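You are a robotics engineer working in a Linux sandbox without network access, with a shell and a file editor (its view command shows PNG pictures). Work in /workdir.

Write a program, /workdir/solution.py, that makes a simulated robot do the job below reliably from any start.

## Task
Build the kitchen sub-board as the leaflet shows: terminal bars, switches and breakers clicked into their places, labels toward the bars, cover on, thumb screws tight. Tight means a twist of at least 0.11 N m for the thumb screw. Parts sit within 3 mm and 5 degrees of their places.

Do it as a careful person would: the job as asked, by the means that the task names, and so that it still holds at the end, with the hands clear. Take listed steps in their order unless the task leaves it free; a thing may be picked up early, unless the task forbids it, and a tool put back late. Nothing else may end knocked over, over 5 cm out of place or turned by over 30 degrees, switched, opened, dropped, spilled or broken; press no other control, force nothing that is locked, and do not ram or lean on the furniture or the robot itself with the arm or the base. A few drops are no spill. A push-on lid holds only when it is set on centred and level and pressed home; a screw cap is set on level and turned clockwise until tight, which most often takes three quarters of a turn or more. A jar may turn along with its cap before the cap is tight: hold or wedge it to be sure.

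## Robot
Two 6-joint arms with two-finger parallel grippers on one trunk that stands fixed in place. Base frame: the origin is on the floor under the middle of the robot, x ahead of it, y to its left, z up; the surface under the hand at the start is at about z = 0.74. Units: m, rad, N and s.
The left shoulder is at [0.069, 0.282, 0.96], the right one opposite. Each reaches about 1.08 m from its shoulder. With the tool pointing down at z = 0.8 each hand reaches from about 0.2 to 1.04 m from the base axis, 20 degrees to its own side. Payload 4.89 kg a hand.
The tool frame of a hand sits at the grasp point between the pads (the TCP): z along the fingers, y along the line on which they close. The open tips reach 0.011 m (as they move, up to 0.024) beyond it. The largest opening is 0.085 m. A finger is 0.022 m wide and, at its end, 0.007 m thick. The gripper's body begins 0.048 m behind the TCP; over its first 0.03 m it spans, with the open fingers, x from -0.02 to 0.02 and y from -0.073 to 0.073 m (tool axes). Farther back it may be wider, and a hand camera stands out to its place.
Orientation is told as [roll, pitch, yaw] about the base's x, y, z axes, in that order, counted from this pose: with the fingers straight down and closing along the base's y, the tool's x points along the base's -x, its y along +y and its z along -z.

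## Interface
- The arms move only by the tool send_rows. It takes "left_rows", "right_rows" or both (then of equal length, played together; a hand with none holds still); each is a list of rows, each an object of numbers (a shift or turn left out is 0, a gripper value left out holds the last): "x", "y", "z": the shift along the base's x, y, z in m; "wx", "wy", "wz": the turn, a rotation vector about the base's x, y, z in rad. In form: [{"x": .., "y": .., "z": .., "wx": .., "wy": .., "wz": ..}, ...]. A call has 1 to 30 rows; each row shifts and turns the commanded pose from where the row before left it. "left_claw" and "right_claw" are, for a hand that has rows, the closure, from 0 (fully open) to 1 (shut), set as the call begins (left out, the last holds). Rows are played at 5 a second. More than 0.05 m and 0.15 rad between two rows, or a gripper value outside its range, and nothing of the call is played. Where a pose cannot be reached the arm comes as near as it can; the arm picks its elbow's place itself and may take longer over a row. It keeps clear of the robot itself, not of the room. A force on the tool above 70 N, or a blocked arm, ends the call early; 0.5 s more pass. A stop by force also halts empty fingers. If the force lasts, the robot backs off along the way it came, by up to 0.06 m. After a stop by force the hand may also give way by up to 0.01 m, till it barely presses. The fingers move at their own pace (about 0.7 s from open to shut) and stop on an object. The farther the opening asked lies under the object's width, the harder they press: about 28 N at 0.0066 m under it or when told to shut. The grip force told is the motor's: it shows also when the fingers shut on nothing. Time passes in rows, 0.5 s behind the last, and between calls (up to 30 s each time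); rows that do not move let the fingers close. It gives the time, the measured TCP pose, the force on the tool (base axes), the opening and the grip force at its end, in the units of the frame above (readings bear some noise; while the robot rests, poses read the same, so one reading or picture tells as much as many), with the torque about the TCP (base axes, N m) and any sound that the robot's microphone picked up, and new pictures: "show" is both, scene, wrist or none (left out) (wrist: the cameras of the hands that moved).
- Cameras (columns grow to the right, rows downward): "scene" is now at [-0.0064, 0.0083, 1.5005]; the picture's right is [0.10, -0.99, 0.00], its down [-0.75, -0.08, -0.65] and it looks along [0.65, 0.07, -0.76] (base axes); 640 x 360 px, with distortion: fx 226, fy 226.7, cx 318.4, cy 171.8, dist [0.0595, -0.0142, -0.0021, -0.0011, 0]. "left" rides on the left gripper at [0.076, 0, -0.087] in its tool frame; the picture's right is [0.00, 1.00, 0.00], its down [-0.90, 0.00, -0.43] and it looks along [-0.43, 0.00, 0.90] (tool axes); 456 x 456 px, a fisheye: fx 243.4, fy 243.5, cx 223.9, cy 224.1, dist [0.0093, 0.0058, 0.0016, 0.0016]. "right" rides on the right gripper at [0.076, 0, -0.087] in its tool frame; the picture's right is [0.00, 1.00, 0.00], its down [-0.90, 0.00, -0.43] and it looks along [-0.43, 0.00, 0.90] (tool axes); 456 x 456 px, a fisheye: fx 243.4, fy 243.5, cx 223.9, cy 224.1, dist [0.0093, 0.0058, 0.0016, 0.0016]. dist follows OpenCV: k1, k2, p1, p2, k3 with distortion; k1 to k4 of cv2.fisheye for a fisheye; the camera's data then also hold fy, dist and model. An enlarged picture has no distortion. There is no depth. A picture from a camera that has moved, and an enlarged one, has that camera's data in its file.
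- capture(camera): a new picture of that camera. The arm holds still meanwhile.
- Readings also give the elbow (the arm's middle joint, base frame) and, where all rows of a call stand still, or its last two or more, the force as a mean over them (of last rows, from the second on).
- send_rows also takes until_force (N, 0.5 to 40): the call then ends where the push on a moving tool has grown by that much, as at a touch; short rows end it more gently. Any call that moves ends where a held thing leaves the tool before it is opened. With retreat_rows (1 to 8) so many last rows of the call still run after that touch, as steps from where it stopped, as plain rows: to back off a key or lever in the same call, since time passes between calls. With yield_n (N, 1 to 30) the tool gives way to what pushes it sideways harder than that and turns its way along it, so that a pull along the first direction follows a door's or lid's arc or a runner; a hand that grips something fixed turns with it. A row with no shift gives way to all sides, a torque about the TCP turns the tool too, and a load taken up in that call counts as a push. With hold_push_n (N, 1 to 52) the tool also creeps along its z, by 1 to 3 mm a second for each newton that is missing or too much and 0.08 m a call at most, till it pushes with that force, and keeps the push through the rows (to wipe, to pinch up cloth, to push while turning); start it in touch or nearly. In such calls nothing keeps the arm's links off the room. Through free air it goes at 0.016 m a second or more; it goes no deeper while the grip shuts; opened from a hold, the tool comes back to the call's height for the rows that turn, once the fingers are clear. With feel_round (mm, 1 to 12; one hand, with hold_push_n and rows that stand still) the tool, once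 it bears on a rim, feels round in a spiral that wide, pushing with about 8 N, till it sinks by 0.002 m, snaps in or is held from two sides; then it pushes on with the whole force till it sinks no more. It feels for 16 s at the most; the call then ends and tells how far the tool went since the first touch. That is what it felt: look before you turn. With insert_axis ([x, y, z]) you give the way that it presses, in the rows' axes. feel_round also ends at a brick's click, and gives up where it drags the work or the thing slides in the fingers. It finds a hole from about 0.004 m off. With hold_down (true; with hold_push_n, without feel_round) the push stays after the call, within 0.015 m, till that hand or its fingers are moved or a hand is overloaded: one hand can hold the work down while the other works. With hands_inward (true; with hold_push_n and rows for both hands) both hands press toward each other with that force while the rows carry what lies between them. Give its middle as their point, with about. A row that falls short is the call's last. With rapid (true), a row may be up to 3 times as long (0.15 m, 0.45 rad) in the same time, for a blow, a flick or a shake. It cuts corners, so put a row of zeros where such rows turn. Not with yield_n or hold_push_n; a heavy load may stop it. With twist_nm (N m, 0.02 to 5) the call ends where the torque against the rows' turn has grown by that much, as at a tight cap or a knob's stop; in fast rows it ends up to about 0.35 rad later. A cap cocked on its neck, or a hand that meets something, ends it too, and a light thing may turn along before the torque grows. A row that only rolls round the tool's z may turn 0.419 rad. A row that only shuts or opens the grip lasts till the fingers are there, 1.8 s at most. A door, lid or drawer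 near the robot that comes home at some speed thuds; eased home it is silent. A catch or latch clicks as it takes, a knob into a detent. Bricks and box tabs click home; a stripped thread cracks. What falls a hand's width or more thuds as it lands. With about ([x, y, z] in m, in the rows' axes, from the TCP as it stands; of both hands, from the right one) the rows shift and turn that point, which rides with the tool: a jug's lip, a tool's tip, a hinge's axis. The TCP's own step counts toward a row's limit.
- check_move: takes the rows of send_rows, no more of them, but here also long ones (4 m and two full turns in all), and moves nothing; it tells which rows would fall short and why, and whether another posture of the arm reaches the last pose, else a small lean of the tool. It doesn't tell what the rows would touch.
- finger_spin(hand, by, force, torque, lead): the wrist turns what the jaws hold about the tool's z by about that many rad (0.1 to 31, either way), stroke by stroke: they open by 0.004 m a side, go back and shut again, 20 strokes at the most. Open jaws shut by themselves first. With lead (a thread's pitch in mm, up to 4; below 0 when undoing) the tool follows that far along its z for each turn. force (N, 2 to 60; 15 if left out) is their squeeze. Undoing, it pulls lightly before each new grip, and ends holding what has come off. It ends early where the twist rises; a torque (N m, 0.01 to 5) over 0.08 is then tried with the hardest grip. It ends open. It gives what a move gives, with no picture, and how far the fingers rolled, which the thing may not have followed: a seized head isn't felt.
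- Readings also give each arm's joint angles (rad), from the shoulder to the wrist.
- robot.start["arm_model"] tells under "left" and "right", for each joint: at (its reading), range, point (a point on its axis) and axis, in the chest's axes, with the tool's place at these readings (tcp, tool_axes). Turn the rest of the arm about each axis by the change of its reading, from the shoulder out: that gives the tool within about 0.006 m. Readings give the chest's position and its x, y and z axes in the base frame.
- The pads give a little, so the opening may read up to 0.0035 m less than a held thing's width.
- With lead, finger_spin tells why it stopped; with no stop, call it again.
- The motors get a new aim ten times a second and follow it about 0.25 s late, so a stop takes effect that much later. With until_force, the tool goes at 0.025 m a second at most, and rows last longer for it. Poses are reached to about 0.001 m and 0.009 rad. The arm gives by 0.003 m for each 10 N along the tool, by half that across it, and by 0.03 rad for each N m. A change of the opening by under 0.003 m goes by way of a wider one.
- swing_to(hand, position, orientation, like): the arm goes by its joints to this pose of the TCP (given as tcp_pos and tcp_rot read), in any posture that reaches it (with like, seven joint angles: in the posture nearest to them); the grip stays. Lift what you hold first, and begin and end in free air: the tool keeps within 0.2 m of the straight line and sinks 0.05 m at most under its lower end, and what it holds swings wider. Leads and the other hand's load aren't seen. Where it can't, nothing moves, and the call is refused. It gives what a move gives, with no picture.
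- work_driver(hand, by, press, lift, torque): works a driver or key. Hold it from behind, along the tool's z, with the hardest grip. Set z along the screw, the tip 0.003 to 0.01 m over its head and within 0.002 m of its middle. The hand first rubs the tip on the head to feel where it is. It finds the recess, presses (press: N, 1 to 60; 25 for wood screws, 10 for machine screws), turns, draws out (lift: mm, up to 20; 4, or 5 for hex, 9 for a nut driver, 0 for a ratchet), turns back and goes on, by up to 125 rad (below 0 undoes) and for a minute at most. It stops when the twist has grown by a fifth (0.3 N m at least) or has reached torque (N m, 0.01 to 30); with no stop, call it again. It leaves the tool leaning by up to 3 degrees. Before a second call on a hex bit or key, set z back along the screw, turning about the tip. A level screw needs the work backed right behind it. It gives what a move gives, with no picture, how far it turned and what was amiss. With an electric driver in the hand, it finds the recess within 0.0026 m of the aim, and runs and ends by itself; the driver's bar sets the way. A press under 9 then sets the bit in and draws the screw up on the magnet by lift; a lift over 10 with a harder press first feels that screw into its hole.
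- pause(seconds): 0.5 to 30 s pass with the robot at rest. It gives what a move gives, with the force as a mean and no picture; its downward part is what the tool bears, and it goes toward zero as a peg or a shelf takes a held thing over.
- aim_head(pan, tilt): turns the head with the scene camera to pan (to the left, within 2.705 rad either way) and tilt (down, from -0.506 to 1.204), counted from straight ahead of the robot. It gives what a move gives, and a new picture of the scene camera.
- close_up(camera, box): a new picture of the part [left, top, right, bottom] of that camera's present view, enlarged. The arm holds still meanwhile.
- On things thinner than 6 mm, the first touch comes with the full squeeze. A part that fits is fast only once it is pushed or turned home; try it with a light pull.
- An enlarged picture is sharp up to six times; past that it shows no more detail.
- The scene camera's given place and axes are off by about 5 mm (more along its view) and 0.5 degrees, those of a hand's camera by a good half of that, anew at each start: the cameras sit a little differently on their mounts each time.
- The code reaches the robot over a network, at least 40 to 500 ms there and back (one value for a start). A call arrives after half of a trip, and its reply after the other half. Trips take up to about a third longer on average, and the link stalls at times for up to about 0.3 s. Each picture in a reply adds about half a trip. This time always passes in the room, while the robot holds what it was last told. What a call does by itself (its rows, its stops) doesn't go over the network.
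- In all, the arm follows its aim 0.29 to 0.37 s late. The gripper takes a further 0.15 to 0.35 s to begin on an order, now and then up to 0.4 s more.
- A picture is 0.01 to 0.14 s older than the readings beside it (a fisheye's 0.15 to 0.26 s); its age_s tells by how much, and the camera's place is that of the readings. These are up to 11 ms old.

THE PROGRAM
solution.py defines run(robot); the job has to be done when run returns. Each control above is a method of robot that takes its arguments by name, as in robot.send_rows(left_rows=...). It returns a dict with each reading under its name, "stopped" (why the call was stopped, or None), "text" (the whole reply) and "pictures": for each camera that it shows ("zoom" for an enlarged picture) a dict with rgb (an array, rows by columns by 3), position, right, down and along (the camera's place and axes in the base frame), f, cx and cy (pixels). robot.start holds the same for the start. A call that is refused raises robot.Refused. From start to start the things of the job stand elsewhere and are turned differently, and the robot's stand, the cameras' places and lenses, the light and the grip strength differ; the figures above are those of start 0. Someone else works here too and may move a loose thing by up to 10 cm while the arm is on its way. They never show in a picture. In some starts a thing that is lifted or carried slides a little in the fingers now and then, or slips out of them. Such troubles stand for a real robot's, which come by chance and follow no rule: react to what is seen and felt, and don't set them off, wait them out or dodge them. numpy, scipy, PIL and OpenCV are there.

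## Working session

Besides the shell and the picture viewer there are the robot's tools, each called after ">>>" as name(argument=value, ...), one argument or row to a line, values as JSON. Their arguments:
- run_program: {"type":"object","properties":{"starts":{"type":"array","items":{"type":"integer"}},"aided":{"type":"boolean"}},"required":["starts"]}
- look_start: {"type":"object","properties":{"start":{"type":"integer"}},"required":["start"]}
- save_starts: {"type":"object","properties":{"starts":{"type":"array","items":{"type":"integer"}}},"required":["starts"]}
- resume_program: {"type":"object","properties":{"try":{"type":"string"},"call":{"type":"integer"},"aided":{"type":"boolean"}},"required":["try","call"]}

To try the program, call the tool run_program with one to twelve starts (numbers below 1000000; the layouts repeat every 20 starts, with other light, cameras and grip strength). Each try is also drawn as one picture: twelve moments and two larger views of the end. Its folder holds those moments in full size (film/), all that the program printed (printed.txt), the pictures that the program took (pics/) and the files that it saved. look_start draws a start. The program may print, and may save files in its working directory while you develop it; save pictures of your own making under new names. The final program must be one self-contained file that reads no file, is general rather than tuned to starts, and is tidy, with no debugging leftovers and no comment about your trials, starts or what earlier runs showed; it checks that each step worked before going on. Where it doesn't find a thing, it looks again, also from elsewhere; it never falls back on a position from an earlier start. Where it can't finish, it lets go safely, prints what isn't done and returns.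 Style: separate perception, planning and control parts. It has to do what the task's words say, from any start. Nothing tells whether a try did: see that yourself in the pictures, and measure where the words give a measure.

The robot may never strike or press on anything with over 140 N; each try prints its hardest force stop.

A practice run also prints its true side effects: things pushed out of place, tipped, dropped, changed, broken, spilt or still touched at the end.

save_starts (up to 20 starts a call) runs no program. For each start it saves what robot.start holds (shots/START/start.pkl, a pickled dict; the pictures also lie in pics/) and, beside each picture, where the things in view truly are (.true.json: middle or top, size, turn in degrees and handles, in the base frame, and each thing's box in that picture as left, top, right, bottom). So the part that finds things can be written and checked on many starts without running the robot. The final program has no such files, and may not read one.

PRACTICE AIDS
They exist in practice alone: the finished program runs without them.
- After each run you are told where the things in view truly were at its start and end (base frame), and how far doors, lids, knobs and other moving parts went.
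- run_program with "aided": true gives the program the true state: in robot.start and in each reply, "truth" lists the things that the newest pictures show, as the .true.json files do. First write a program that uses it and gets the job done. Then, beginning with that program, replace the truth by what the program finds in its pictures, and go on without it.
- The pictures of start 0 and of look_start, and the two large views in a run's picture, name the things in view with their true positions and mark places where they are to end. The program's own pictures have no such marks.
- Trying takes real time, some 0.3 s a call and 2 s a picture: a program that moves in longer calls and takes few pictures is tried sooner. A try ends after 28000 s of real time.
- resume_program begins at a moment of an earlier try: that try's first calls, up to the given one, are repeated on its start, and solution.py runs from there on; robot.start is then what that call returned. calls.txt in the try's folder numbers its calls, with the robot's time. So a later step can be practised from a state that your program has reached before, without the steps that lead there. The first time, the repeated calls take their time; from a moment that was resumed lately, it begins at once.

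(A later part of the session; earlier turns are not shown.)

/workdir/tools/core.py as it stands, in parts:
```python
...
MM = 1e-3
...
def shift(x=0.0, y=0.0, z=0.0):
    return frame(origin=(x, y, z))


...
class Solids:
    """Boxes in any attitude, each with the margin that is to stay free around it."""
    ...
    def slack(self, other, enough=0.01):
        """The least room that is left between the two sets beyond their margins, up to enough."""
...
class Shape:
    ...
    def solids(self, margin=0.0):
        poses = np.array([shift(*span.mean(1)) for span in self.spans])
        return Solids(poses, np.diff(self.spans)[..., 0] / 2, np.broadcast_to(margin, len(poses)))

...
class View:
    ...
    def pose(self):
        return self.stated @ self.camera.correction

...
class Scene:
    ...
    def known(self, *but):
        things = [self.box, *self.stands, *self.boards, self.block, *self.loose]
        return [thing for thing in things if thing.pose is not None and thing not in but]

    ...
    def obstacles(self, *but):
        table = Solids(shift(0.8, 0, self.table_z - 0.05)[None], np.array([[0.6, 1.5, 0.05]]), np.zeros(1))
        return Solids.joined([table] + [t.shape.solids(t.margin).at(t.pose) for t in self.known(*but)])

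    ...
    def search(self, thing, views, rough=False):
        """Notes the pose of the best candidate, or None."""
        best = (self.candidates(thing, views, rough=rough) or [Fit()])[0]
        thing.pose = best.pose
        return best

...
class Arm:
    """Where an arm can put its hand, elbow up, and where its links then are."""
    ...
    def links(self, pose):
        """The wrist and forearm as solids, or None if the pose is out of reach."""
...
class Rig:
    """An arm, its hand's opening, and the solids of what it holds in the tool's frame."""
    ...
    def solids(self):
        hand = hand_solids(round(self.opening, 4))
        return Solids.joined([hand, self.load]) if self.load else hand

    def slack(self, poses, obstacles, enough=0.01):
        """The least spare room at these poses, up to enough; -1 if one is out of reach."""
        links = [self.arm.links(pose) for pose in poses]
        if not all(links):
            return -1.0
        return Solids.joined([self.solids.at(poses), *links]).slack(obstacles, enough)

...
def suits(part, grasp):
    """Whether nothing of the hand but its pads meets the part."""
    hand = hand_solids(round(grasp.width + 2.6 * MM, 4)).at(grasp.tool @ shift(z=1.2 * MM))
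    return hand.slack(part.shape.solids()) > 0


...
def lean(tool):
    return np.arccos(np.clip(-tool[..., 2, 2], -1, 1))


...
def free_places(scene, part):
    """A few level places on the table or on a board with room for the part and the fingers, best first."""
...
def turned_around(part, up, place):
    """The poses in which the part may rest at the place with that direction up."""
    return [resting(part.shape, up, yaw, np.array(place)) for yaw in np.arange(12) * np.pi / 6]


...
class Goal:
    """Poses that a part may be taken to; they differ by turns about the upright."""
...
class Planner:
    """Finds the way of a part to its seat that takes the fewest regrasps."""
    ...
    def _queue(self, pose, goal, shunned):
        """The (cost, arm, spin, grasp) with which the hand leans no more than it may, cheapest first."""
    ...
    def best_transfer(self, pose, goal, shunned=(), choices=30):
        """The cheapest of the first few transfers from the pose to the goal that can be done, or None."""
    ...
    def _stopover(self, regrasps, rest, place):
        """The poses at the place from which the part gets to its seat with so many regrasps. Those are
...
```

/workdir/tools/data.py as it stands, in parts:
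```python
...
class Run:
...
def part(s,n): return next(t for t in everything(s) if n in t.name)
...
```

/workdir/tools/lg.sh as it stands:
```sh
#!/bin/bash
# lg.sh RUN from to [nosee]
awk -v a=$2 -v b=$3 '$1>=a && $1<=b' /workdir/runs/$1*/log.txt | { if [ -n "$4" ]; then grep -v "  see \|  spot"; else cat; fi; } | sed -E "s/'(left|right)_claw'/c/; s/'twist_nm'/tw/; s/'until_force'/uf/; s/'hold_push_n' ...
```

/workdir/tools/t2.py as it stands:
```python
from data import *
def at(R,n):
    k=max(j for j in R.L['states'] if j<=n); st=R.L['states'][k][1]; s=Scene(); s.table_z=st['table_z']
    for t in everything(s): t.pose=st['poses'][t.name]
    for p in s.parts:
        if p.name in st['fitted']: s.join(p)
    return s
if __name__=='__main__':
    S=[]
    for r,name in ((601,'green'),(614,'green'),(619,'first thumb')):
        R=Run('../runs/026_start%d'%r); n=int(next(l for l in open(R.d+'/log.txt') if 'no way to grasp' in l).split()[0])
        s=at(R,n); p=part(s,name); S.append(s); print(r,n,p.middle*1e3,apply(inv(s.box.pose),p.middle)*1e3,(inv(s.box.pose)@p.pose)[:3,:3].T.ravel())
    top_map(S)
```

View /workdir/view/a.png

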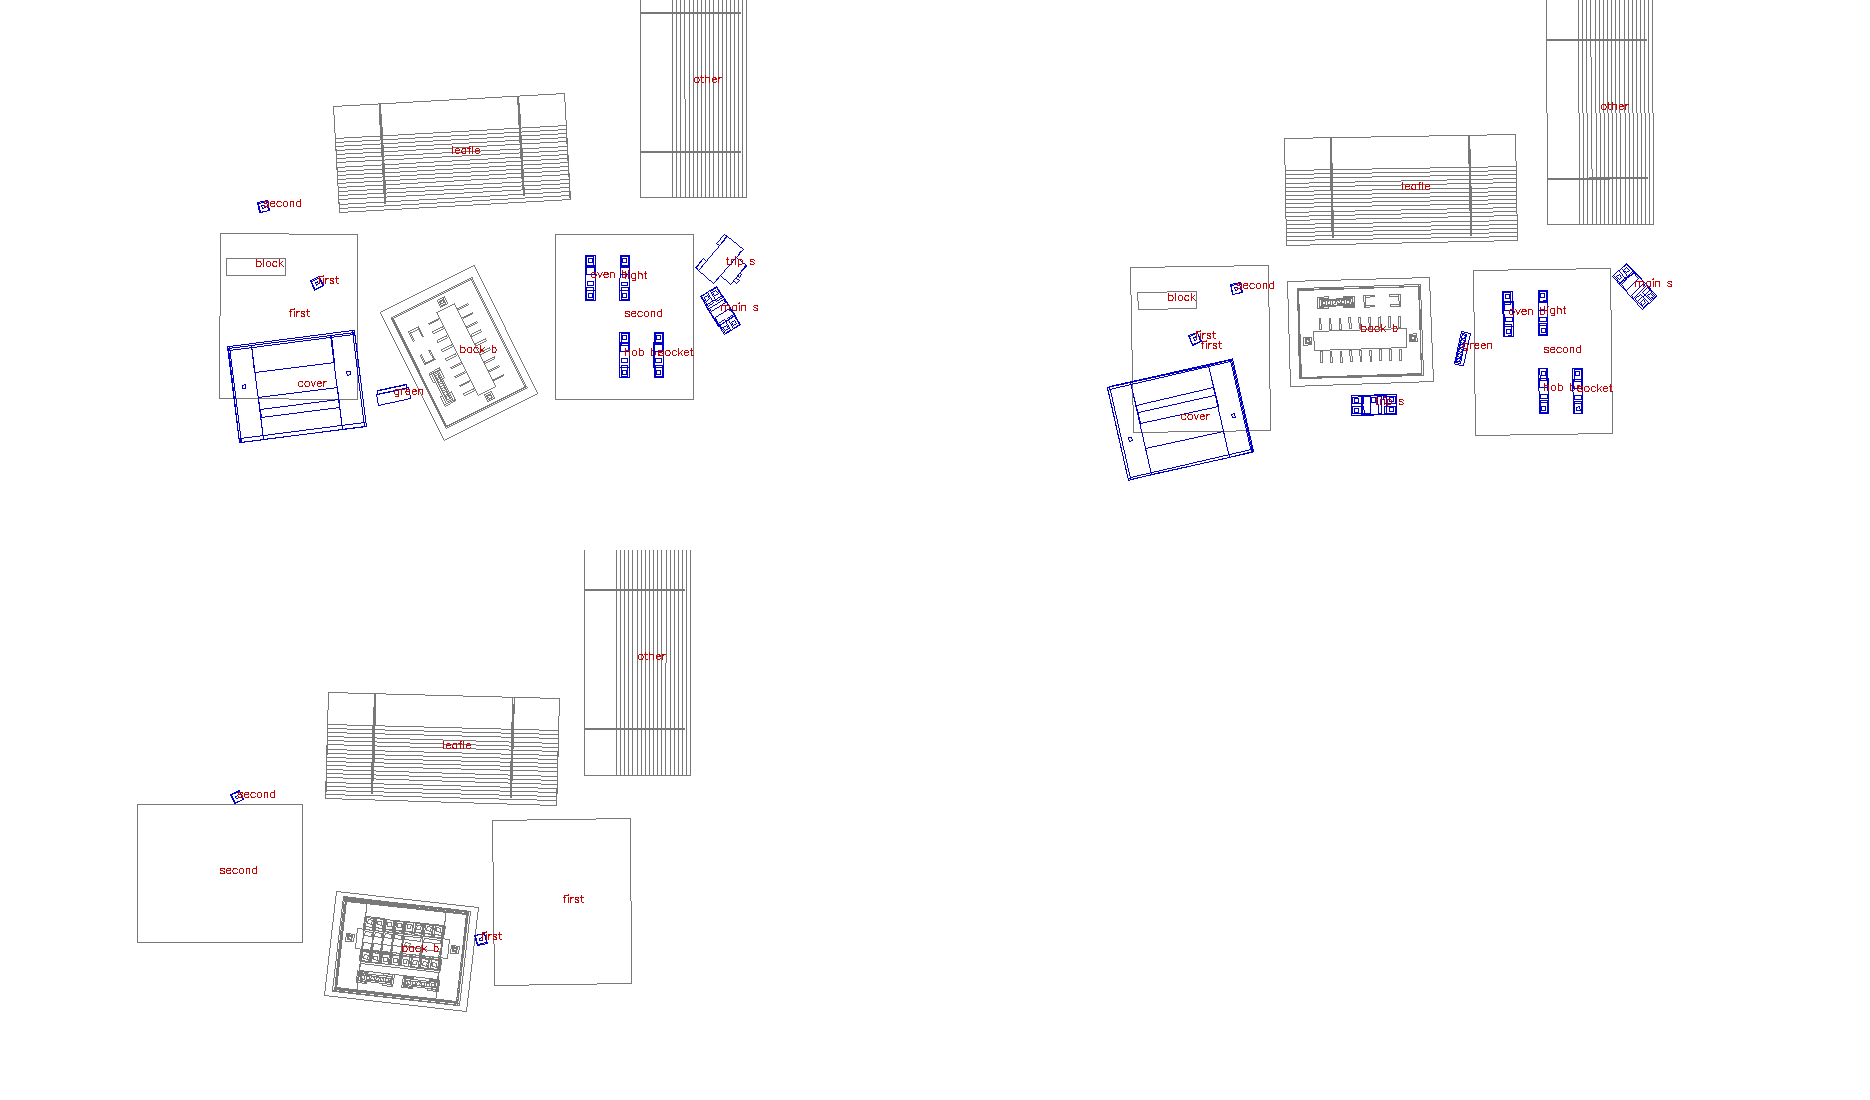

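```bash
cd /workdir/tools; export OMP_NUM_THREADS=1 OPENBLAS_NUM_THREADS=1; cat > t3.py <<'E'
from t2 import *
for r,name in ((601,'green'),(614,'green'),(619,'first thumb')):
    R=Run('../runs/026_start%d'%r); n=int(next(l for l in open(R.d+'/log.txt') if 'no way to grasp' in l).split()[0])
    s=at(R,n); p=part(s,name); arms=[Arm('left'),Arm('right')]
    print(r,[i for i,v in enumerate(R.V) if n-12<v['n']<=n])
    P=Planner(s,p,arms); places=free_places(s,p); print(np.array(places).ravel())
    for rg in (1,2):
        t0=time.time()
        print(rg,[(k[1],len(P._stopover(*k).targets)) for k in itertools.product([rg],range(len(p.rests)),places[:1])],time.time()-t0)
    for up in (*p.rests,-Z):
        g=Goal(turned_around(p,up,places[0])); t0=time.time(); q=P._queue(p.pose,g,()); t=P.best_transfer(p.pose,g,choices=1)
        print('  any',up,len(q),t and (t.width,round(lean(p.pose@t.tool),2),round(lean(t.target@t.tool),2)),round(time.time()-t0))
E
python t3.py; ./lg.sh 026_start614 150 169 | tail -12
```

```text
601 [42, 43, 44, 45, 46, 47]
[ 0.4  -0.09  0.74  0.38  0.19  0.74  0.5   0.19  0.74  0.4  -0.19  0.74]
1 [(0, 12), (1, 0), (2, 0)] 5.363436222076416
2 [(0, 12), (1, 2), (2, 2)] 9.290348291397095
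  any [0. 0. 1.] 24 None 0
  any [0. 1. 0.] 636 None 5
  any [-0. -1. -0.] 628 None 5
  any [-0. -0. -1.] 80 None 1
614 [56, 57, 58, 59, 60, 61]
[ 0.38  0.03  0.74  0.38  0.13  0.74  0.56 -0.13  0.75  0.48 -0.01  0.74]
1 [(0, 12), (1, 0), (2, 0)] 5.097881317138672
2 [(0, 12), (1, 6), (2, 6)] 8.452712535858154
  any [0. 0. 1.] 0 None 0
  any [0. 1. 0.] 120 None 0
  any [-0. -1. -0.] 120 None 0
  any [-0. -0. -1.] 8400 (np.float64(0.013800000000000002), np.float64(0.14), np.float64(0.0)) 2
619 [244, 245, 246, 247, 248, 249]
[ 0.54 -0.07  0.75  0.54 -0.17  0.75  0.64 -0.07  0.75  0.58  0.39  0.75]
1 [(0, 7), (1, 7)] 18.57429313659668
2 [(0, 12), (1, 12)] 23.65488314628601
  any [1. 0. 0.] 96 None 1
  any [-1. -0. -0.] 96 None 1
  any [-0. -0. -1.] 7808 (np.float64(0.0184), np.float64(0.52), np.float64(0.52)) 8
153 586 see second th v***** e0.90 c0.55 s1.0 [724.7 352.3 762.3] y11.7 t0.0 | true d[-0.3 0.3 -0.7] y34 t0
160 617 see back box v*** e0.78 c0.70 s1.0 [646.6 127.0 775.9] y-88.2 t0.1 | true d[-0.4 0.0 0.9] y-88 t0
160 617 see blue term v*** e0.72 c0.57 s1.0 [700.1 170.6 778.0] y-88.3 t0.5 | true d[0.1 0.6 1.0] y92 t0
160 617 JOIN blue terminal bar [0.2 -0.3 0.6 -9.3 -4.4 -1.0]
160 617 FIND green terminal bar
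166 629 spot green ter [620 -60] v58-60 e0.62 c0.69 s1.0 [615.1 -63.3 749.4] y-12.1 t70.2 | true d[0.1 -0.3 0.4] y168 t73 3s
169 645 spot green ter [615 -63] v61-61 e0.79 c0.81 s1.0 [612.7 -57.1 753.2] y164.6 t140.1 | true d[-2.3 5.9 4.2] y168 t73 1s
169 645 see green ter v**** e0.56 c0.79 s1.0 [616.0 -58.2 745.6] y168.0 t172.2 | true d[1.0 4.8 -3.4] y168 t73
169 645 recovered; loose ['green', 'main ', 'trip ', 'hob b', 'oven ', 'socke', 'light', 'cover', 'first', 'secon']
169 645 == fitting the green terminal bar
169 645 !! first_transfer there is no way to grasp it
169 645 RECOVER 
```

```bash
cd /workdir/tools; export OMP_NUM_THREADS=1 OPENBLAS_NUM_THREADS=1; cat > t3.py <<'E'
from t2 import *
R=Run('../runs/026_start601'); s=at(R,121); p=part(s,'green'); arms=[Arm('left'),Arm('right')]
P=Planner(s,p,arms); places=free_places(s,p)
g=Goal(turned_around(p,Y,places[0])); q=P._queue(p.pose,g,())
names=['table']+[t.name for t in s.known(p)]; sets=[Solids(*(v[:1] for v in vars(s.obstacles()).values()))]+[t.shape.solids(t.margin).at(t.pose) for t in s.known(p)]
seen=0
for cost,arm,spin,gr in q:
    tool=p.pose@spin@gr.tool
    if arm.name=='left' and lean(tool)<0.3 and arm.links(tool):
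        print(round(cost,2),round(gr.width*1e3),gr.tool[:3,3]*1e3,suits(p,gr),[(n,round(Rig(arm,gr.width).slack([tool@shift(z=MM)],S)*1e3,1)) for n,S in zip(names,sets) if Rig(arm,gr.width+0.007).slack([tool@shift(z=MM)],S)<0.002]); seen+=1
        if seen>25: break
print(Counter((round(gr.width*1e3),suits(p,gr)) for *_,gr in q))
E
python t3.py; ./lg.sh 026_start601 652 980 x | grep -v "^[0-9]* [0-9]* [lr] [0-9]* {c: 0\.[0-9]*} " | awk 'NR<25 || NR>95' | cut -c1-120 | head -70
```

```text
0.92 60 [ 0.   13.08  9.5 ] True [('table', np.float64(-2.7)), ('back box', np.float64(-3.3)), ('cover', np.float64(-8.7))]
0.92 60 [ 0.   13.08  9.5 ] True [('table', np.float64(-2.7)), ('back box', np.float64(-3.3)), ('cover', np.float64(-8.7))]
1.01 60 [ 0.   13.08 12.5 ] True [('table', np.float64(-2.6)), ('back box', np.float64(-4.0)), ('cover', np.float64(-9.0))]
1.01 60 [ 0.   13.08 12.5 ] True [('table', np.float64(-2.6)), ('back box', np.float64(-4.0)), ('cover', np.float64(-9.0))]
1.03 60 [ 0.   13.08  6.5 ] True [('table', np.float64(-2.8)), ('back box', np.float64(-2.6)), ('cover', np.float64(-8.4))]
1.03 60 [ 0.   13.08  6.5 ] True [('table', np.float64(-2.8)), ('back box', np.float64(-2.6)), ('cover', np.float64(-8.4))]
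1.06 60 [ 0.   15.08  9.5 ] True [('table', np.float64(-0.7)), ('back box', np.float64(-2.2)), ('cover', np.float64(-6.9))]
1.06 60 [ 0.   15.08  9.5 ] True [('table', np.float64(-0.7)), ('back box', np.float64(-2.2)), ('cover', np.float64(-6.9))]
1.15 60 [ 0.   14.57 13.4 ] True [('table', np.float64(-2.5)), ('back box', np.float64(-5.5)), ('cover', np.float64(-9.7))]
1.15 60 [ 0.   14.57 13.4 ] True [('table', np.float64(-2.5)), ('back box', np.float64(-5.5)), ('cover', np.float64(-9.7))]
1.15 60 [ 0.   15.08 12.5 ] True [('table', np.float64(-0.6)), ('back box', np.float64(-2.2)), ('cover', np.float64(-7.1))]
1.15 60 [ 0.   15.08 12.5 ] True [('table', np.float64(-0.6)), ('back box', np.float64(-2.2)), ('cover', np.float64(-7.1))]
1.17 60 [ 0.   15.08  6.5 ] True [('table', np.float64(-0.8)), ('back box', np.float64(-2.2)), ('cover', np.float64(-6.7))]
1.17 60 [ 0.   15.08  6.5 ] True [('table', np.float64(-0.8)), ('back box', np.float64(-2.2)), ('cover', np.float64(-6.7))]
1.17 60 [ 0.   13.08 15.5 ] True [('table', np.float64(-2.4)), ('back box', np.float64(-4.2)), ('cover', np.float64(-9.2))]
1.17 60 [ 0.   13.08 15.5 ] True [('table', np.float64(-2.4)), ('back box', np.float64(-4.2)), ('cover', np.float64(-9.2))]
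1.19 60 [ 0.   13.08  3.5 ] True [('table', np.float64(-3.0)), ('back box', np.float64(-1.8)), ('cover', np.float64(-8.2))]
1.19 60 [ 0.   13.08  3.5 ] True [('table', np.float64(-3.0)), ('back box', np.float64(-1.8)), ('cover', np.float64(-8.2))]
1.22 60 [ 0.   17.08  9.5 ] True [('back box', np.float64(-0.2)), ('cover', np.float64(-4.9))]
1.22 60 [ 0.   17.08  9.5 ] True [('back box', np.float64(-0.2)), ('cover', np.float64(-4.9))]
1.25 60 [ 0.   15.34 10.51] True [('table', np.float64(-1.8)), ('back box', np.float64(-4.7)), ('cover', np.float64(-9.4))]
1.25 60 [ 0.   15.34 10.51] True [('table', np.float64(-1.8)), ('back box', np.float64(-4.7)), ('cover', np.float64(-9.4))]
1.31 60 [ 0.   16.5  13.92] True [('table', np.float64(-0.5)), ('back box', np.float64(-4.5)), ('cover', np.float64(-9.7))]
1.31 60 [ 0.   16.5  13.92] True [('table', np.float64(-0.5)), ('back box', np.float64(-4.5)), ('cover', np.float64(-9.7))]
1.31 60 [ 0.   15.08 15.5 ] True [('table', np.float64(-0.4)), ('back box', np.float64(-2.2)), ('cover', np.float64(-7.2))]
1.31 60 [ 0.   15.08 15.5 ] True [('table', np.float64(-0.4)), ('back box', np.float64(-2.2)), ('cover', np.float64(-7.2))]
Counter({(60, np.True_): 636})
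652 1784 !! insert dropped on purpose
652 1784 RECOVER 
671 1823 FIND first thumb screw
684 1886 recovered; loose ['green', 'first', 'secon']
684 1886 == fitting the first thumb screw
690 1925 plan left seat w18/32 tcp [-16 -0 42] z [0.50 0.01 -0.87] lean 0.21/0.52 roll -0.7/-0.1 7s
696 1943 l 2 {uf: 4} [548.2 52.2 868.5] F [-1 -0 0] w32.6 g0 
697 1944 l 3 {uf: 4} [546.7 55.0 855.5] F [-0 0 -0] w32.6 g0 
698 1946 l 3 {c: 1.0} [546.8 55.0 855.5] F [-0 -0 1] w19.0 g43 
699 1948 l 6 {uf: 8} [546.7 55.3 880.5] F [-0 -0 0] w19.0 g42 
701 1952 held True [-0.0 -0.1 -0.6] [-0 0 0]
704 1958 l 10 {uf: 4} [515.9 17.1 859.5] F [-1 -0 -0] w19.0 g43 
705 1958 held True [-0.2 -0.8 -0.3] [33 -14 -3]
707 1961 l 1 {uf: 4} [515.8 16.7 859.6] F [0 -1 -1] w19.0 g42 
708 1964 l 28 {uf: 2.5} [517.2 17.4 855.3] F [-0 -0 -0] w19.0 g43 10: STOP 
708 1964 pressed 9.2 [0.9 -0.4 9.2]
709 1965 l 2 {uf: 7} [517.1 17.6 858.8] F [-0 0 0] w19.0 g43 
709 1965 push False [0.7 0.2 12.7 0.7 -3.7 -0.8]
710 1966 l 1 {uf: 4} [516.1 17.7 858.7] F [0 0 -0] w19.0 g43 
711 1966 held True [0.0 0.1 0.0] [-1 -0 1]
713 1969 l 1 {uf: 4} [516.2 17.7 858.8] F [-0 0 0] w19.0 g43 
714 1971 l 28 {uf: 2.5} [516.2 17.8 855.2] F [0 -0 1] w19.0 g43 8: STOPh 
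714 1971 pressed 9.1 [-0.1 0.6 9.0]
715 1972 l 2 {uf: 7} [516.3 17.6 858.8] F [-0 -0 -0] w19.0 g43 
776 2049 l 1 {uf: 4} [520.3 16.7 858.1] F [1 0 -0] w19.0 g43 
777 2049 held True [0.0 -0.1 -0.0] [0 -0 -0]
779 2051 l 1 {uf: 4} [520.4 16.7 858.1] F [-1 -1 0] w19.0 g43 
780 2054 l 29 {uf: 2.5} [519.1 16.5 855.3] F [0 1 1] w19.0 g43 9: STOPh 
780 2054 pressed 10.2 [-0.7 0.1 10.2]
781 2055 l 2 {uf: 7} [519.8 16.6 857.8] F [-0 0 0] w19.0 g43 
781 2055 push False [0.1 -0.0 12.7 0.2 -0.2 -0.7]
782 2056 l 1 {uf: 4} [520.8 16.3 858.0] F [0 -0 0] w19.0 g42 
783 2056 held True [0.0 -0.0 0.0] [1 -0 -0]
785 2058 l 1 {uf: 4} [521.1 17.2 858.0] F [-1 0 0] w19.0 g43 
786 2060 l 28 {uf: 2.5} [521.3 17.7 855.2] F [0 1 2] w19.0 g43 7: STOPh 
786 2060 pressed 10.2 [2.0 0.5 10.2]
787 2061 l 2 {uf: 7} [521.4 18.6 858.3] F [1 0 0] w19.0 g43 
787 2061 push False [1.7 2.4 13.3 0.6 2.5 -3.8]
788 2062 l 1 {uf: 4} [519.5 15.9 858.3] F [0 0 0] w19.0 g42 
789 2062 held True [0.0 0.1 -0.0] [-1 -0 0]
791 2065 l 1 {uf: 4} [518.1 15.1 858.4] F [0 1 0] w19.0 g42 
792 2068 l 29 {uf: 2.5} [518.1 15.4 855.1] F [1 0 2] w19.0 g43 9: STOPh 
792 2068 pressed 10.0 [-1.8 -0.4 10.0]
793 2069 l 2 {uf: 7} [518.2 15.5 858.5] F [-1 0 0] w19.0 g43 
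793 2069 push False [-1.4 -1.2 13.4 2.3 1.4 7.8]
794 2070 l 1 {uf: 4} [519.5 16.1 858.5] F [0 0 -1] w19.0 g43 
795 2070 held True [0.0 0.0 -0.0] [-1 -0 1]
797 2073 l 1 {uf: 4} [519.9 16.9 857.5] F [-1 -0 -1] w19.0 g43 
798 2075 l 29 {uf: 2.5} [519.5 17.1 855.3] F [-1 -1 1] w19.0 g43 7: STOPh 
798 2075 pressed 10.9 [0.1 1.2 10.9]
799 2076 l 2 {uf: 7} [519.4 17.1 857.4] F [0 0 0] w19.0 g43 
799 2076 push False [-0.4 1.0 13.0 3.6 1.4 -2.1]
800 2077 l 1 {uf: 4} [519.2 16.3 857.2] F [0 1 1] w19.0 g42 
801 2077 held True [0.0 0.0 0.0] [-1 -0 0]
803 2080 l 1 {uf: 4} [520.8 14.8 857.2] F [1 -1 0] w19.0 g43 
804 2082 l 29 {uf: 2.5} [520.8 14.6 854.8] F [-0 0 1] w19.0 g43 9: STOPh 
804 2082 pressed 9.6 [0.2 -2.2 9.7]
805 2084 l 2 {uf: 7} [520.9 15.0 857.4] F [-1 -0 -1] w19.0 g43 
805 2084 push False [0.9 -1.1 12.2 -7.0 1.1 0.3]
806 2084 l 1 {uf: 4} [519.5 16.0 857.2] F [0 0 -0] w19.0 g43 
807 2084 held True [0.0 -0.1 0.0] [-0 -0 0]
809 2088 l 2 {uf: 4} [513.8 18.0 859.7] F [0 1 -0] w19.0 g43 
810 2088 held True [0.0 0.0 -0.0] [-1 -0 0]
812 2091 l 1 {uf: 4} [517.1 17.5 857.8] F [-0 -0 0] w19.0 g43 
813 2091 held True [0.0 0.0 -0.0] [-1 -0 0]
815 2095 l 2 {uf: 4} [519.6 16.2 858.0] F [-0 -1 1] w19.0 g43 
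816 2097 l 29 {uf: 2.5} [519.7 16.7 855.4] F [0 0 1] w19.0 g43 10: STOP 
816 2097 pressed 10.2 [0.4 0.5 10.2]
817 2098 l 2 {uf: 7} [519.5 16.6 857.6] F [0 -0 -1] w19.0 g43 
817 2098 push False [-0.2 0.4 12.4 4.5 -3.7 -1.4]
```

```bash
cd /workdir/tools; ./lg.sh 026_start601 671 716 | grep "first th" | cut -c1-130 | tail -12; ./lg.sh 026_start601 818 980 | grep -v "{c: 0\.[0-9]*} \|see back\|see second\|see green" | cut -c1-135 | awk 'NR<22 || /!!|spot|plan|FIND/' | head -60; echo; ./lg.sh 026_start605 90 200 | grep "!!\|plan\|green" | cut -c1-140 | head -24
```

```text
678 1847 spot first thu T [615 0] v224-226 e0.00 c0.00 s0.0 None 38s
678 1847 spot first thu T [650 20] v224-226 e0.36 c0.33 s0.5 [635.6 28.5 826.0] y-84.0 t92.7 | true d[91.6 -31.5 1.0] y-5 t32 40s
678 1847 spot first thu T [515 180] v224-226 e0.20 c0.03 s1.0 [508.2 198.2 755.8] y-22.5 t74.1 | true d[-35.8 138.2 -69.2] y-5 t32
684 1886 spot first thu T [544 59] v227-229 e0.58 c0.71 s0.9 [544.8 59.8 822.8] y-77.1 t42.1 | true d[0.8 -0.2 -2.2] y-5 t32 46s
684 1886 see first thu v****** e0.63 c0.69 s0.9 [543.7 60.4 824.0] y-65.8 t42.1 | true d[-0.3 0.4 -1.0] y-5 t32
684 1886 == fitting the first thumb screw
690 1925 see first thu v*** e0.74 c0.67 s0.9 [543.5 60.9 823.9] y-65.9 t42.0 | true d[-0.5 0.9 -1.1] y-5 t32
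693 1939 see first thu v233 e0.70 c0.69 s0.8 [543.5 61.8 823.9] y-65.8 t42.0 | true d[-0.5 1.8 -1.1] y-5 t32
695 1941 see first thu v234 e0.73 c0.62 s0.8 [543.7 61.6 823.9] y-65.8 t42.0 | true d[-0.3 1.6 -1.1] y-5 t32
701 1952 see first thu v235 e0.67 c0.65 s1.0 [529.0 10.8 878.9] y-33.5 t0.2 | true d[-1.0 0.8 -1.1] y22 t10
705 1958 see first thu v237 e0.74 c0.65 s1.0 [528.5 8.6 831.8] y-34.3 t2.1 | true d[-1.5 0.6 -1.2] y22 t10
711 1966 see first thu v239 e0.80 c0.65 s1.0 [528.9 10.6 830.8] y-33.3 t0.5 | true d[-1.1 0.6 -1.2] y23 t9
818 2102 l 11 {uf: 7} [519.4 17.0 877.7] F [-1 -0 -0] w19.0 g43 
818 2102 SET_DOWN left
820 2103 see first thu v277 e0.73 c0.64 s1.0 [531.9 8.7 878.2] y-32.7 t1.6 | true d[-1.1 0.7 -0.8] y22 t9
820 2103 held True [0.0 0.0 -0.0] [-1 -0 0]
822 2112 l 7 {uf: 3} [583.6 -141.9 774.2] F [-0 -0 1] w19.0 g42 7: STOPh 
843 2153 see first thu v***** e0.70 c0.70 s1.0 [559.9 -153.5 757.2] y-172.1 t90.1 | true d[-0.1 -0.5 -0.8] y119 t90
843 2153 recovered; loose ['green', 'first', 'secon']
843 2153 == fitting the first thumb screw
849 2169 see first thu v*** e0.80 c0.71 s1.0 [559.4 -153.2 756.5] y-170.6 t90.1 | true d[-0.6 -0.2 -1.5] y119 t90
849 2169 plan right seat w18/32 tcp [-21 -0 37] z [0.71 0.00 -0.71] lean 0.79/0.79 roll 0.2/-0.1 4s
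852 2179 see first thu v289 e0.72 c0.71 s1.0 [559.2 -153.3 756.5] y-171.4 t90.1 | true d[-0.8 -0.3 -1.5] y119 t90
854 2181 see first thu v290 e0.86 c0.73 s1.0 [558.9 -153.0 756.5] y-172.8 t90.1 | true d[-1.1 -0.0 -1.5] y119 t90
855 2183 r 2 {uf: 4} [588.2 -136.2 786.8] F [1 0 -1] w32.7 g0 
856 2184 r 3 {uf: 4} [579.2 -141.5 777.5] F [1 -0 -0] w32.7 g0 
857 2186 r 3 {c: 1.0} [579.2 -141.5 777.4] F [-1 0 0] w18.5 g43 
858 2188 r 6 {uf: 8} [579.7 -141.8 801.9] F [0 1 -0] w18.5 g43 
860 2194 see first thu v291 e0.79 c0.57 s1.0 [533.9 12.6 872.0] y27.0 t1.6 | true d[5.9 3.6 -3.0] y72 t0
860 2194 held True [-0.1 0.3 9.4] [-6 -7 -1]
863 2198 see first thu v293 e0.74 c0.59 s1.0 [527.0 10.0 877.4] y27.0 t1.3 | true d[6.0 4.0 -3.6] y72 t1
863 2198 held True [0.0 0.0 0.1] [1 -0 -1]
866 2205 r 10 {uf: 4} [504.3 -1.9 861.8] F [-0 0 -0] w18.5 g43 
899 2251 !! push_home it slipped in the fingers
919 2293 FIND first thumb screw
925 2310 spot first thu [515 175] v315-317 e0.19 c0.13 s1.0 [506.1 174.9 754.4] y38.0 t90.0 | true d[220.1 150.9 0.4] y-44 t180 1s
925 2310 spot first thu [650 235] v315-317 e0.28 c-0.00 s0.0 [655.9 224.8 747.4] y-2.7 t90.0 | true d[-218.1 -196.2 -6.6] y-20 t0 1s
925 2310 spot first thu [635 220] v315-317 e0.42 c-0.02 s0.0 [647.3 213.3 751.7] y76.8 t89.9 | true d[-226.7 -207.7 -2.3] y-20 t0 1s
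925 2310 spot first thu [535 -100] v315-317 e0.18 c0.03 s1.0 [535.8 -114.7 750.7] y-15.7 t90.0 | true d[249.8 -138.7 -3.3] y-44 t180 3s
925 2310 spot first thu T [580 60] v315-317 e0.39 c0.27 s1.0 [575.4 63.5 837.2] y144.0 t113.6 | true d[289.4 39.5 83.2] y-44 t180 54s
925 2310 spot first thu T [610 15] v315-317 e0.00 c0.00 s0.0 None 63s
925 2310 spot first thu T [525 150] v315-317 e0.00 c0.00 s0.0 None 13s
925 2310 spot first thu T [510 155] v315-317 e0.00 c0.00 s0.0 None 11s
925 2310 spot first thu T [505 135] v315-317 e0.26 c0.10 s0.8 [510.2 144.8 776.5] y132.1 t59.3 | true d[224.2 120.8 22.5] y-44 t180 30s
931 2349 spot first thu T [575 64] v318-320 e0.37 c0.28 s1.0 [574.9 65.8 840.8] y-29.0 t147.4 | true d[288.9 41.8 86.8] y-44 t180 60s
949 2417 spot first thu [1145 -120] v315-328 e0.70 c0.45 s0.2 [1143.7 -127.7 750.6] y50.0 t90.0 | true d[269.7 -548.7 -3.4] y-20 t0 2s
949 2417 spot first thu [675 645] v315-328 e0.20 c0.12 s1.0 [675.3 638.2 753.9] y-16.9 t90.0 | true d[-198.7 217.2 -0.1] y-20 t0 2s
949 2417 spot first thu [635 645] v315-328 e0.23 c0.09 s1.0 [636.5 641.9 751.8] y68.3 t90.1 | true d[-237.5 220.9 -2.2] y-20 t0 1s
949 2417 spot first thu [570 -710] v315-328 e0.32 c0.08 s1.0 [569.0 -717.9 755.3] y-10.4 t89.9 | true d[283.0 -741.9 1.3] y-44 t180 1s
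949 2417 spot first thu [515 175] v315-328 e0.26 c0.10 s1.0 [520.6 176.2 754.4] y95.4 t90.0 | true d[234.6 152.2 0.4] y-44 t180 2s
951 2431 spot first thu [1144 -128] v329-329 e0.18 c0.03 s0.3 [1149.5 -122.6 754.0] y141.9 t90.0 | true d[275.5 -543.6 0.0] y-20 t0 1s
971 2475 spot first thu [285 20] v315-338 e0.88 c0.74 s1.0 [285.3 22.4 755.9] y11.9 t179.8 | true d[-0.7 -1.6 1.9] y-44 t180 1s
977 2491 plan right DOWN at [400 -21 749] w18/32 tcp [-16 9 3] z [0.61 -0.35 0.71] lean 0.78/0.79 roll -0.1/0.6 9s
977 2491 !! route there is no free way
977 2491 !! SKIP first thumb screw

90 293 !! insert dropped on purpose
115 354 FIND green terminal bar
121 368 spot green ter [560 250] v44-46 e0.19 c0.17 s1.0 [571.8 267.8 753.8] y168.1 t5.0 | true d[145.8 218.8 -24.2] y-102 t90 1s
121 368 spot green ter [530 -170] v44-46 e0.00 c0.00 s0.0 None 1s
121 368 spot green ter [375 195] v44-46 e0.03 c0.34 s1.0 [378.3 177.2 752.1] y101.3 t12.0 | true d[-47.7 128.2 -25.9] y-102 t90 1s
121 368 spot green ter [445 190] v44-46 e0.07 c0.37 s1.0 [456.1 202.4 752.6] y87.3 t1.3 | true d[30.1 153.4 -25.4] y-102 t90 1s
121 368 spot green ter T [425 60] v44-46 e0.65 c0.76 s1.0 [426.6 48.7 776.5] y-101.4 t91.6 | true d[0.6 -0.3 -1.5] y-102 t90 31s
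121 368 recovered; loose ['green', 'main ', 'trip ', 'hob b', 'oven ', 'socke', 'light', 'cover', 'first', 'secon']
121 368 == fitting the green terminal bar
121 368 plan left DOWN at [694 90 746] w60/74 tcp [-0 -21 16] z [0.00 1.00 -0.00] lean 0.03/0.00 roll 0.3/-0.7 25s
125 409 see green ter v47 e0.71 c0.76 s1.0 [426.5 48.7 776.6] y-101.1 t91.8 | true d[0.5 -0.3 -1.4] y-102 t90
127 412 see green ter v48 e0.84 c0.74 s1.0 [426.6 48.6 777.2] y-101.1 t91.4 | true d[0.6 -0.4 -0.8] y-102 t90
133 421 see green ter v49 e0.68 c0.79 s1.0 [426.1 49.5 871.3] y-100.8 t91.5 | true d[0.1 -0.5 -0.7] y-101 t90
137 432 plan left DOWN at [700 78 739] w60/74 tcp [0 -17 22] z [0.00 0.71 -0.71] lean 0.79/0.79 roll 2.7/0.5 3s
141 448 see green ter v50 e0.87 c0.64 s1.0 [700.8 78.3 746.6] y-150.2 t90.0 | true d[-0.2 -0.7 -0.4] y-150 t90
141 448 !! route there is no free way
159 488 see green ter v***** e0.66 c0.74 s1.0 [701.0 77.9 745.6] y-150.2 t90.2 | true d[-0.0 -1.1 -1.4] y-150 t90
165 508 recovered; loose ['blue ', 'green', 'main ', 'trip ', 'hob b', 'oven ', 'socke', 'light', 'cover', 'first', 'secon']
165 508 plan right seat w14/28 tcp [0 0 38] z [0.00 0.00 -1.00] lean 0.15/0.00 roll 1.4/1.4 4s
182 543 == fitting the green terminal bar
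182 543 plan left DOWN at [694 70 746] w60/74 tcp [-0 -19 10] z [0.00 1.00 -0.00] lean 0.00/0.00 roll -0.7/-0.7 21s
186 577 see green ter v65 e0.74 c0.82 s1.0 [700.9 77.7 745.5] y-150.3 t89.7 | true d[-0.1 -1.3 -1.5] y-150 t90
188 579 see green ter v66 e0.16 c0.01 s1.0 [702.3 77.4 745.9] y-158.7 t94.4 | true d[29.3 -54.6 -1.1] y-150 t90
188 579 FIND green terminal bar
```

```bash
cd /workdir; python - <<'E'
import glob,re,numpy as np
for f in sorted(glob.glob('runs/0[12]*/log.txt')):
    plan='';last=''
    for l in open(f):
        if ' plan ' in l: plan=l
        if ' see ' in l: last=l
        m=re.search(r'held True \[(.*?)\] \[(.*?)\]',l)
        if m:
            v=np.array(m[1].split(),float)
            if np.linalg.norm(v)>3.2:
                le=re.search(r'lean (\S+)',plan); tr=re.search(r'true d(\[.*?\])',last); z=re.search(r' z (\[.*?\])',plan)
                print(f[5:17],last.split()[3],'D' if 'DOWN' in plan else 's',le and le[1],v,m[2],'err',tr and tr[1])
E
```

```text
012_start131 blue s 0.10/0.00 [-6.3 -0.2  7. ] -8 -98 -1 err [0.1 -0.6 -0.1]
012_start131 hob s 0.01/0.00 [-2.5 -0.8  2.6] -21 -12 -10 err [1.3 1.1 -6.0]
012_start131 oven s 0.01/0.00 [-0.  -0.1  4.5] -18 56 -9 err [0.8 1.8 -7.5]
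012_start131 oven s 0.01/0.00 [ 1.7 -1.2 -2.5] 15 -3 7 err [2.2 -0.7 -3.1]
012_start131 oven s 0.52/0.52 [-3.2  0.9  5.9] -30 -12 -9 err [0.7 -0.2 -8.7]
012_start131 oven s 0.53/0.53 [-1.8  0.4  2.7] -17 -10 -27 err [0.4 -0.4 -4.8]
012_start131 oven s 0.53/0.52 [-1.1  0.   3.9] -22 36 -7 err [0.2 4.4 -5.6]
014_start205 hob s 0.00/0.00 [-0.  -0.   4.8] -1 -3 -1 err [0.6 -0.6 -2.2]
014_start205 oven s 0.00/0.01 [-25.4  -0.1  -4.7] 3 -349 -11 err [-3.4 11.8 -0.2]
014_start205 oven s 0.00/0.01 [4.6 0.1 3. ] -0 27 2 err [-2.7 7.4 -3.3]
014_start205 oven s 0.00/0.01 [15.3  0.1  0.3] -6 200 7 err [0.5 1.1 -1.4]
014_start205 oven s 0.00/0.01 [-3.7  0.3  0.4] -5 -14 2 err [-0.9 3.4 -2.8]
014_start205 oven s 0.00/0.01 [ 8.7 -0.3  1.3] 7 124 0 err [0.3 -0.8 -3.3]
014_start205 socket s 0.00/0.01 [ 0.4 -0.1 17.7] 5 1 1 err [0.2 0.0 -2.6]
014_start205 light s 0.01/0.00 [-25.    0.1  -5.1] 1 -349 -12 err [-3.3 10.9 0.3]
014_start205 light s 0.01/0.00 [ 4.8  1.  11.4] -24 145 -7 err [-3.2 11.1 -10.7]
014_start205 light s 0.01/0.00 [17.  -0.9 -4.6] 24 155 7 err [-0.2 -0.5 -5.1]
014_start205 cover s 0.00/0.01 [ 4.6  0.7 -0.9] -12 92 -0 err [0.2 -0.2 -0.4]
014_start205 cover s 0.00/0.01 [ 4.9  0.5 -1.5] -11 101 1 err [-0.0 -0.5 -0.0]
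014_start205 cover s 0.00/0.01 [ 4.3  0.1 -1.3] -0 94 -2 err [0.6 -0.6 -0.1]
015_start205 oven s 0.00/0.00 [2.6 0.1 8.3] -2 57 -2 err [0.4 0.2 -1.9]
015_start205 light s 0.01/0.00 [ 2.3  0.1 13.9] 0 16 -1 err [0.3 0.3 -1.5]
015_start205 light s 0.01/0.00 [ -0.1  -0.  -10.9] 2 5 1 err [0.7 -0.4 -1.4]
017_start216 main s 0.16/0.00 [-1.   0.1  5.1] 3 4 -1 err [0.2 0.7 -1.2]
017_start216 trip s 0.16/0.00 [0.2 0.1 5.2] -1 6 2 err [0.2 0.4 -0.9]
017_start216 light s 0.00/0.00 [ 0.8 -0.   4.5] -1 17 -1 err [-0.3 -0.3 -0.2]
017_start216 second s 0.15/0.00 [-3.3 -0.2  4.8] -0 8 -3 err [1.1 -2.6 -4.8]
017_start303 cover s 0.01/0.00 [ 3.7  0.4 -0.1] -9 78 1 err [0.2 0.5 0.4]
017_start303 cover s 0.01/0.00 [ 3.6  0.2 -0.6] -1 97 -0 err [0.6 0.8 0.6]
017_start303 cover s 0.01/0.00 [ 4.4 -0.2 -0.1] 7 91 -5 err [0.4 -0.0 1.2]
017_start303 cover s 0.01/0.00 [ 4.2 -0.5 -0.5] 16 96 1 err [0.8 1.0 1.1]
017_start303 cover s 0.00/0.00 [ 4.2  0.2 -0.6] -4 92 -1 err [1.0 0.4 1.1]
017_start303 cover s 0.00/0.00 [ 4.2 -0.9 -0.3] 19 96 -3 err [0.4 0.3 1.7]
017_start303 cover s 0.00/0.00 [ 4.6  0.1 -0.1] -5 99 -3 err [-0.1 -0.3 1.1]
019_start401 main s 0.01/0.00 [0.5 0.3 4.5] 5 18 0 err [0.1 0.7 -1.8]
019_start401 cover s 0.06/0.00 [-0.   0.   5.9] -5 -4 1 err [-0.1 -0.2 0.1]
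019_start410 main s 0.01/0.00 [-0.7  0.1  4.1] -0 3 -1 err [1.0 -0.3 -1.1]
019_start410 hob s 0.01/0.00 [-0.6  0.1  6.6] -1 -18 -1 err [0.6 -0.3 -1.0]
019_start410 oven s 0.01/0.00 [-1.   0.2  3.7] -4 -16 -1 err [0.7 0.0 -2.1]
019_start411 hob s 0.00/0.00 [ 1.3 -0.2  5.7] -0 32 -0 err [-0.7 -0.7 -0.9]
019_start411 cover s 0.02/0.00 [ 0.9 -0.6  6.3] -2 3 -1 err [-0.2 0.5 0.7]
022_start524 trip s 0.01/0.00 [0.3 0.  4.7] -2 -0 1 err [-0.6 -0.4 -1.3]
022_start524 hob s 0.00/0.00 [ 1.4 -0.1  4.9] 0 34 -2 err [-0.2 -0.8 -0.9]
022_start524 second D 0.00/0.00 [-0.   0.2  4.3] -1 3 1 err [-0.5 1.4 0.7]
022_start526 hob s 0.01/0.00 [ 8.2 -1.   4.5] -34 -64 4 err [-7.4 -9.7 19.7]
022_start526 oven s 0.02/0.00 [1.2 0.4 5.5] 2 19 -2 err [-0.0 0.8 -0.6]
022_start526 cover s 0.01/0.00 [-0.1 -0.3  3.6] -1 -2 -0 err [0.6 0.8 0.1]
022_start527 cover s 0.06/0.00 [ 0.5 -0.6  4.6] 6 -3 -1 err [-1.0 -0.4 0.6]
023_start533 cover s 0.15/0.00 [-0.3  1.   3.4] -5 -1 5 err [-0.6 0.1 -0.4]
026_start601 trip D 0.79/0.79 [-1.9  0.5  4. ] 9 -37 2 err [-0.9 0.3 0.0]
026_start601 trip s 0.00/0.00 [ 4.3 -0.4  3.2] 10 -401 -0 err [-17.9 -8.5 -7.5]
026_start601 first s 0.79/0.79 [-0.1  0.3  9.4] -6 -7 -1 err [5.9 3.6 -3.0]
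026_start605 main s 0.01/0.00 [-0.4 -0.7  5.3] -2 -11 -0 err [-0.2 -0.1 -1.3]
026_start610 oven s 0.01/0.00 [-0.7  0.2  4.6] 1 -13 -1 err [-0.1 -0.6 -1.5]
026_start611 trip s 0.00/0.00 [-0.   0.4  7.1] 0 -10 0 err [-0.1 0.2 -0.8]
026_start611 light s 0.01/0.00 [1.3 0.2 5.8] -4 25 1 err [-1.1 0.3 -0.5]
026_start618 main s 0.01/0.00 [-0.4 -0.2  3.4] 4 1 -2 err [0.2 0.4 -1.5]
026_start619 trip s 0.00/0.00 [0.3 0.2 5.7] -2 3 1 err [0.9 0.1 -2.0]
026_start619 socket s 0.01/0.00 [-0.8  1.  10.6] -12 -2 1 err [0.3 0.3 -0.3]
```

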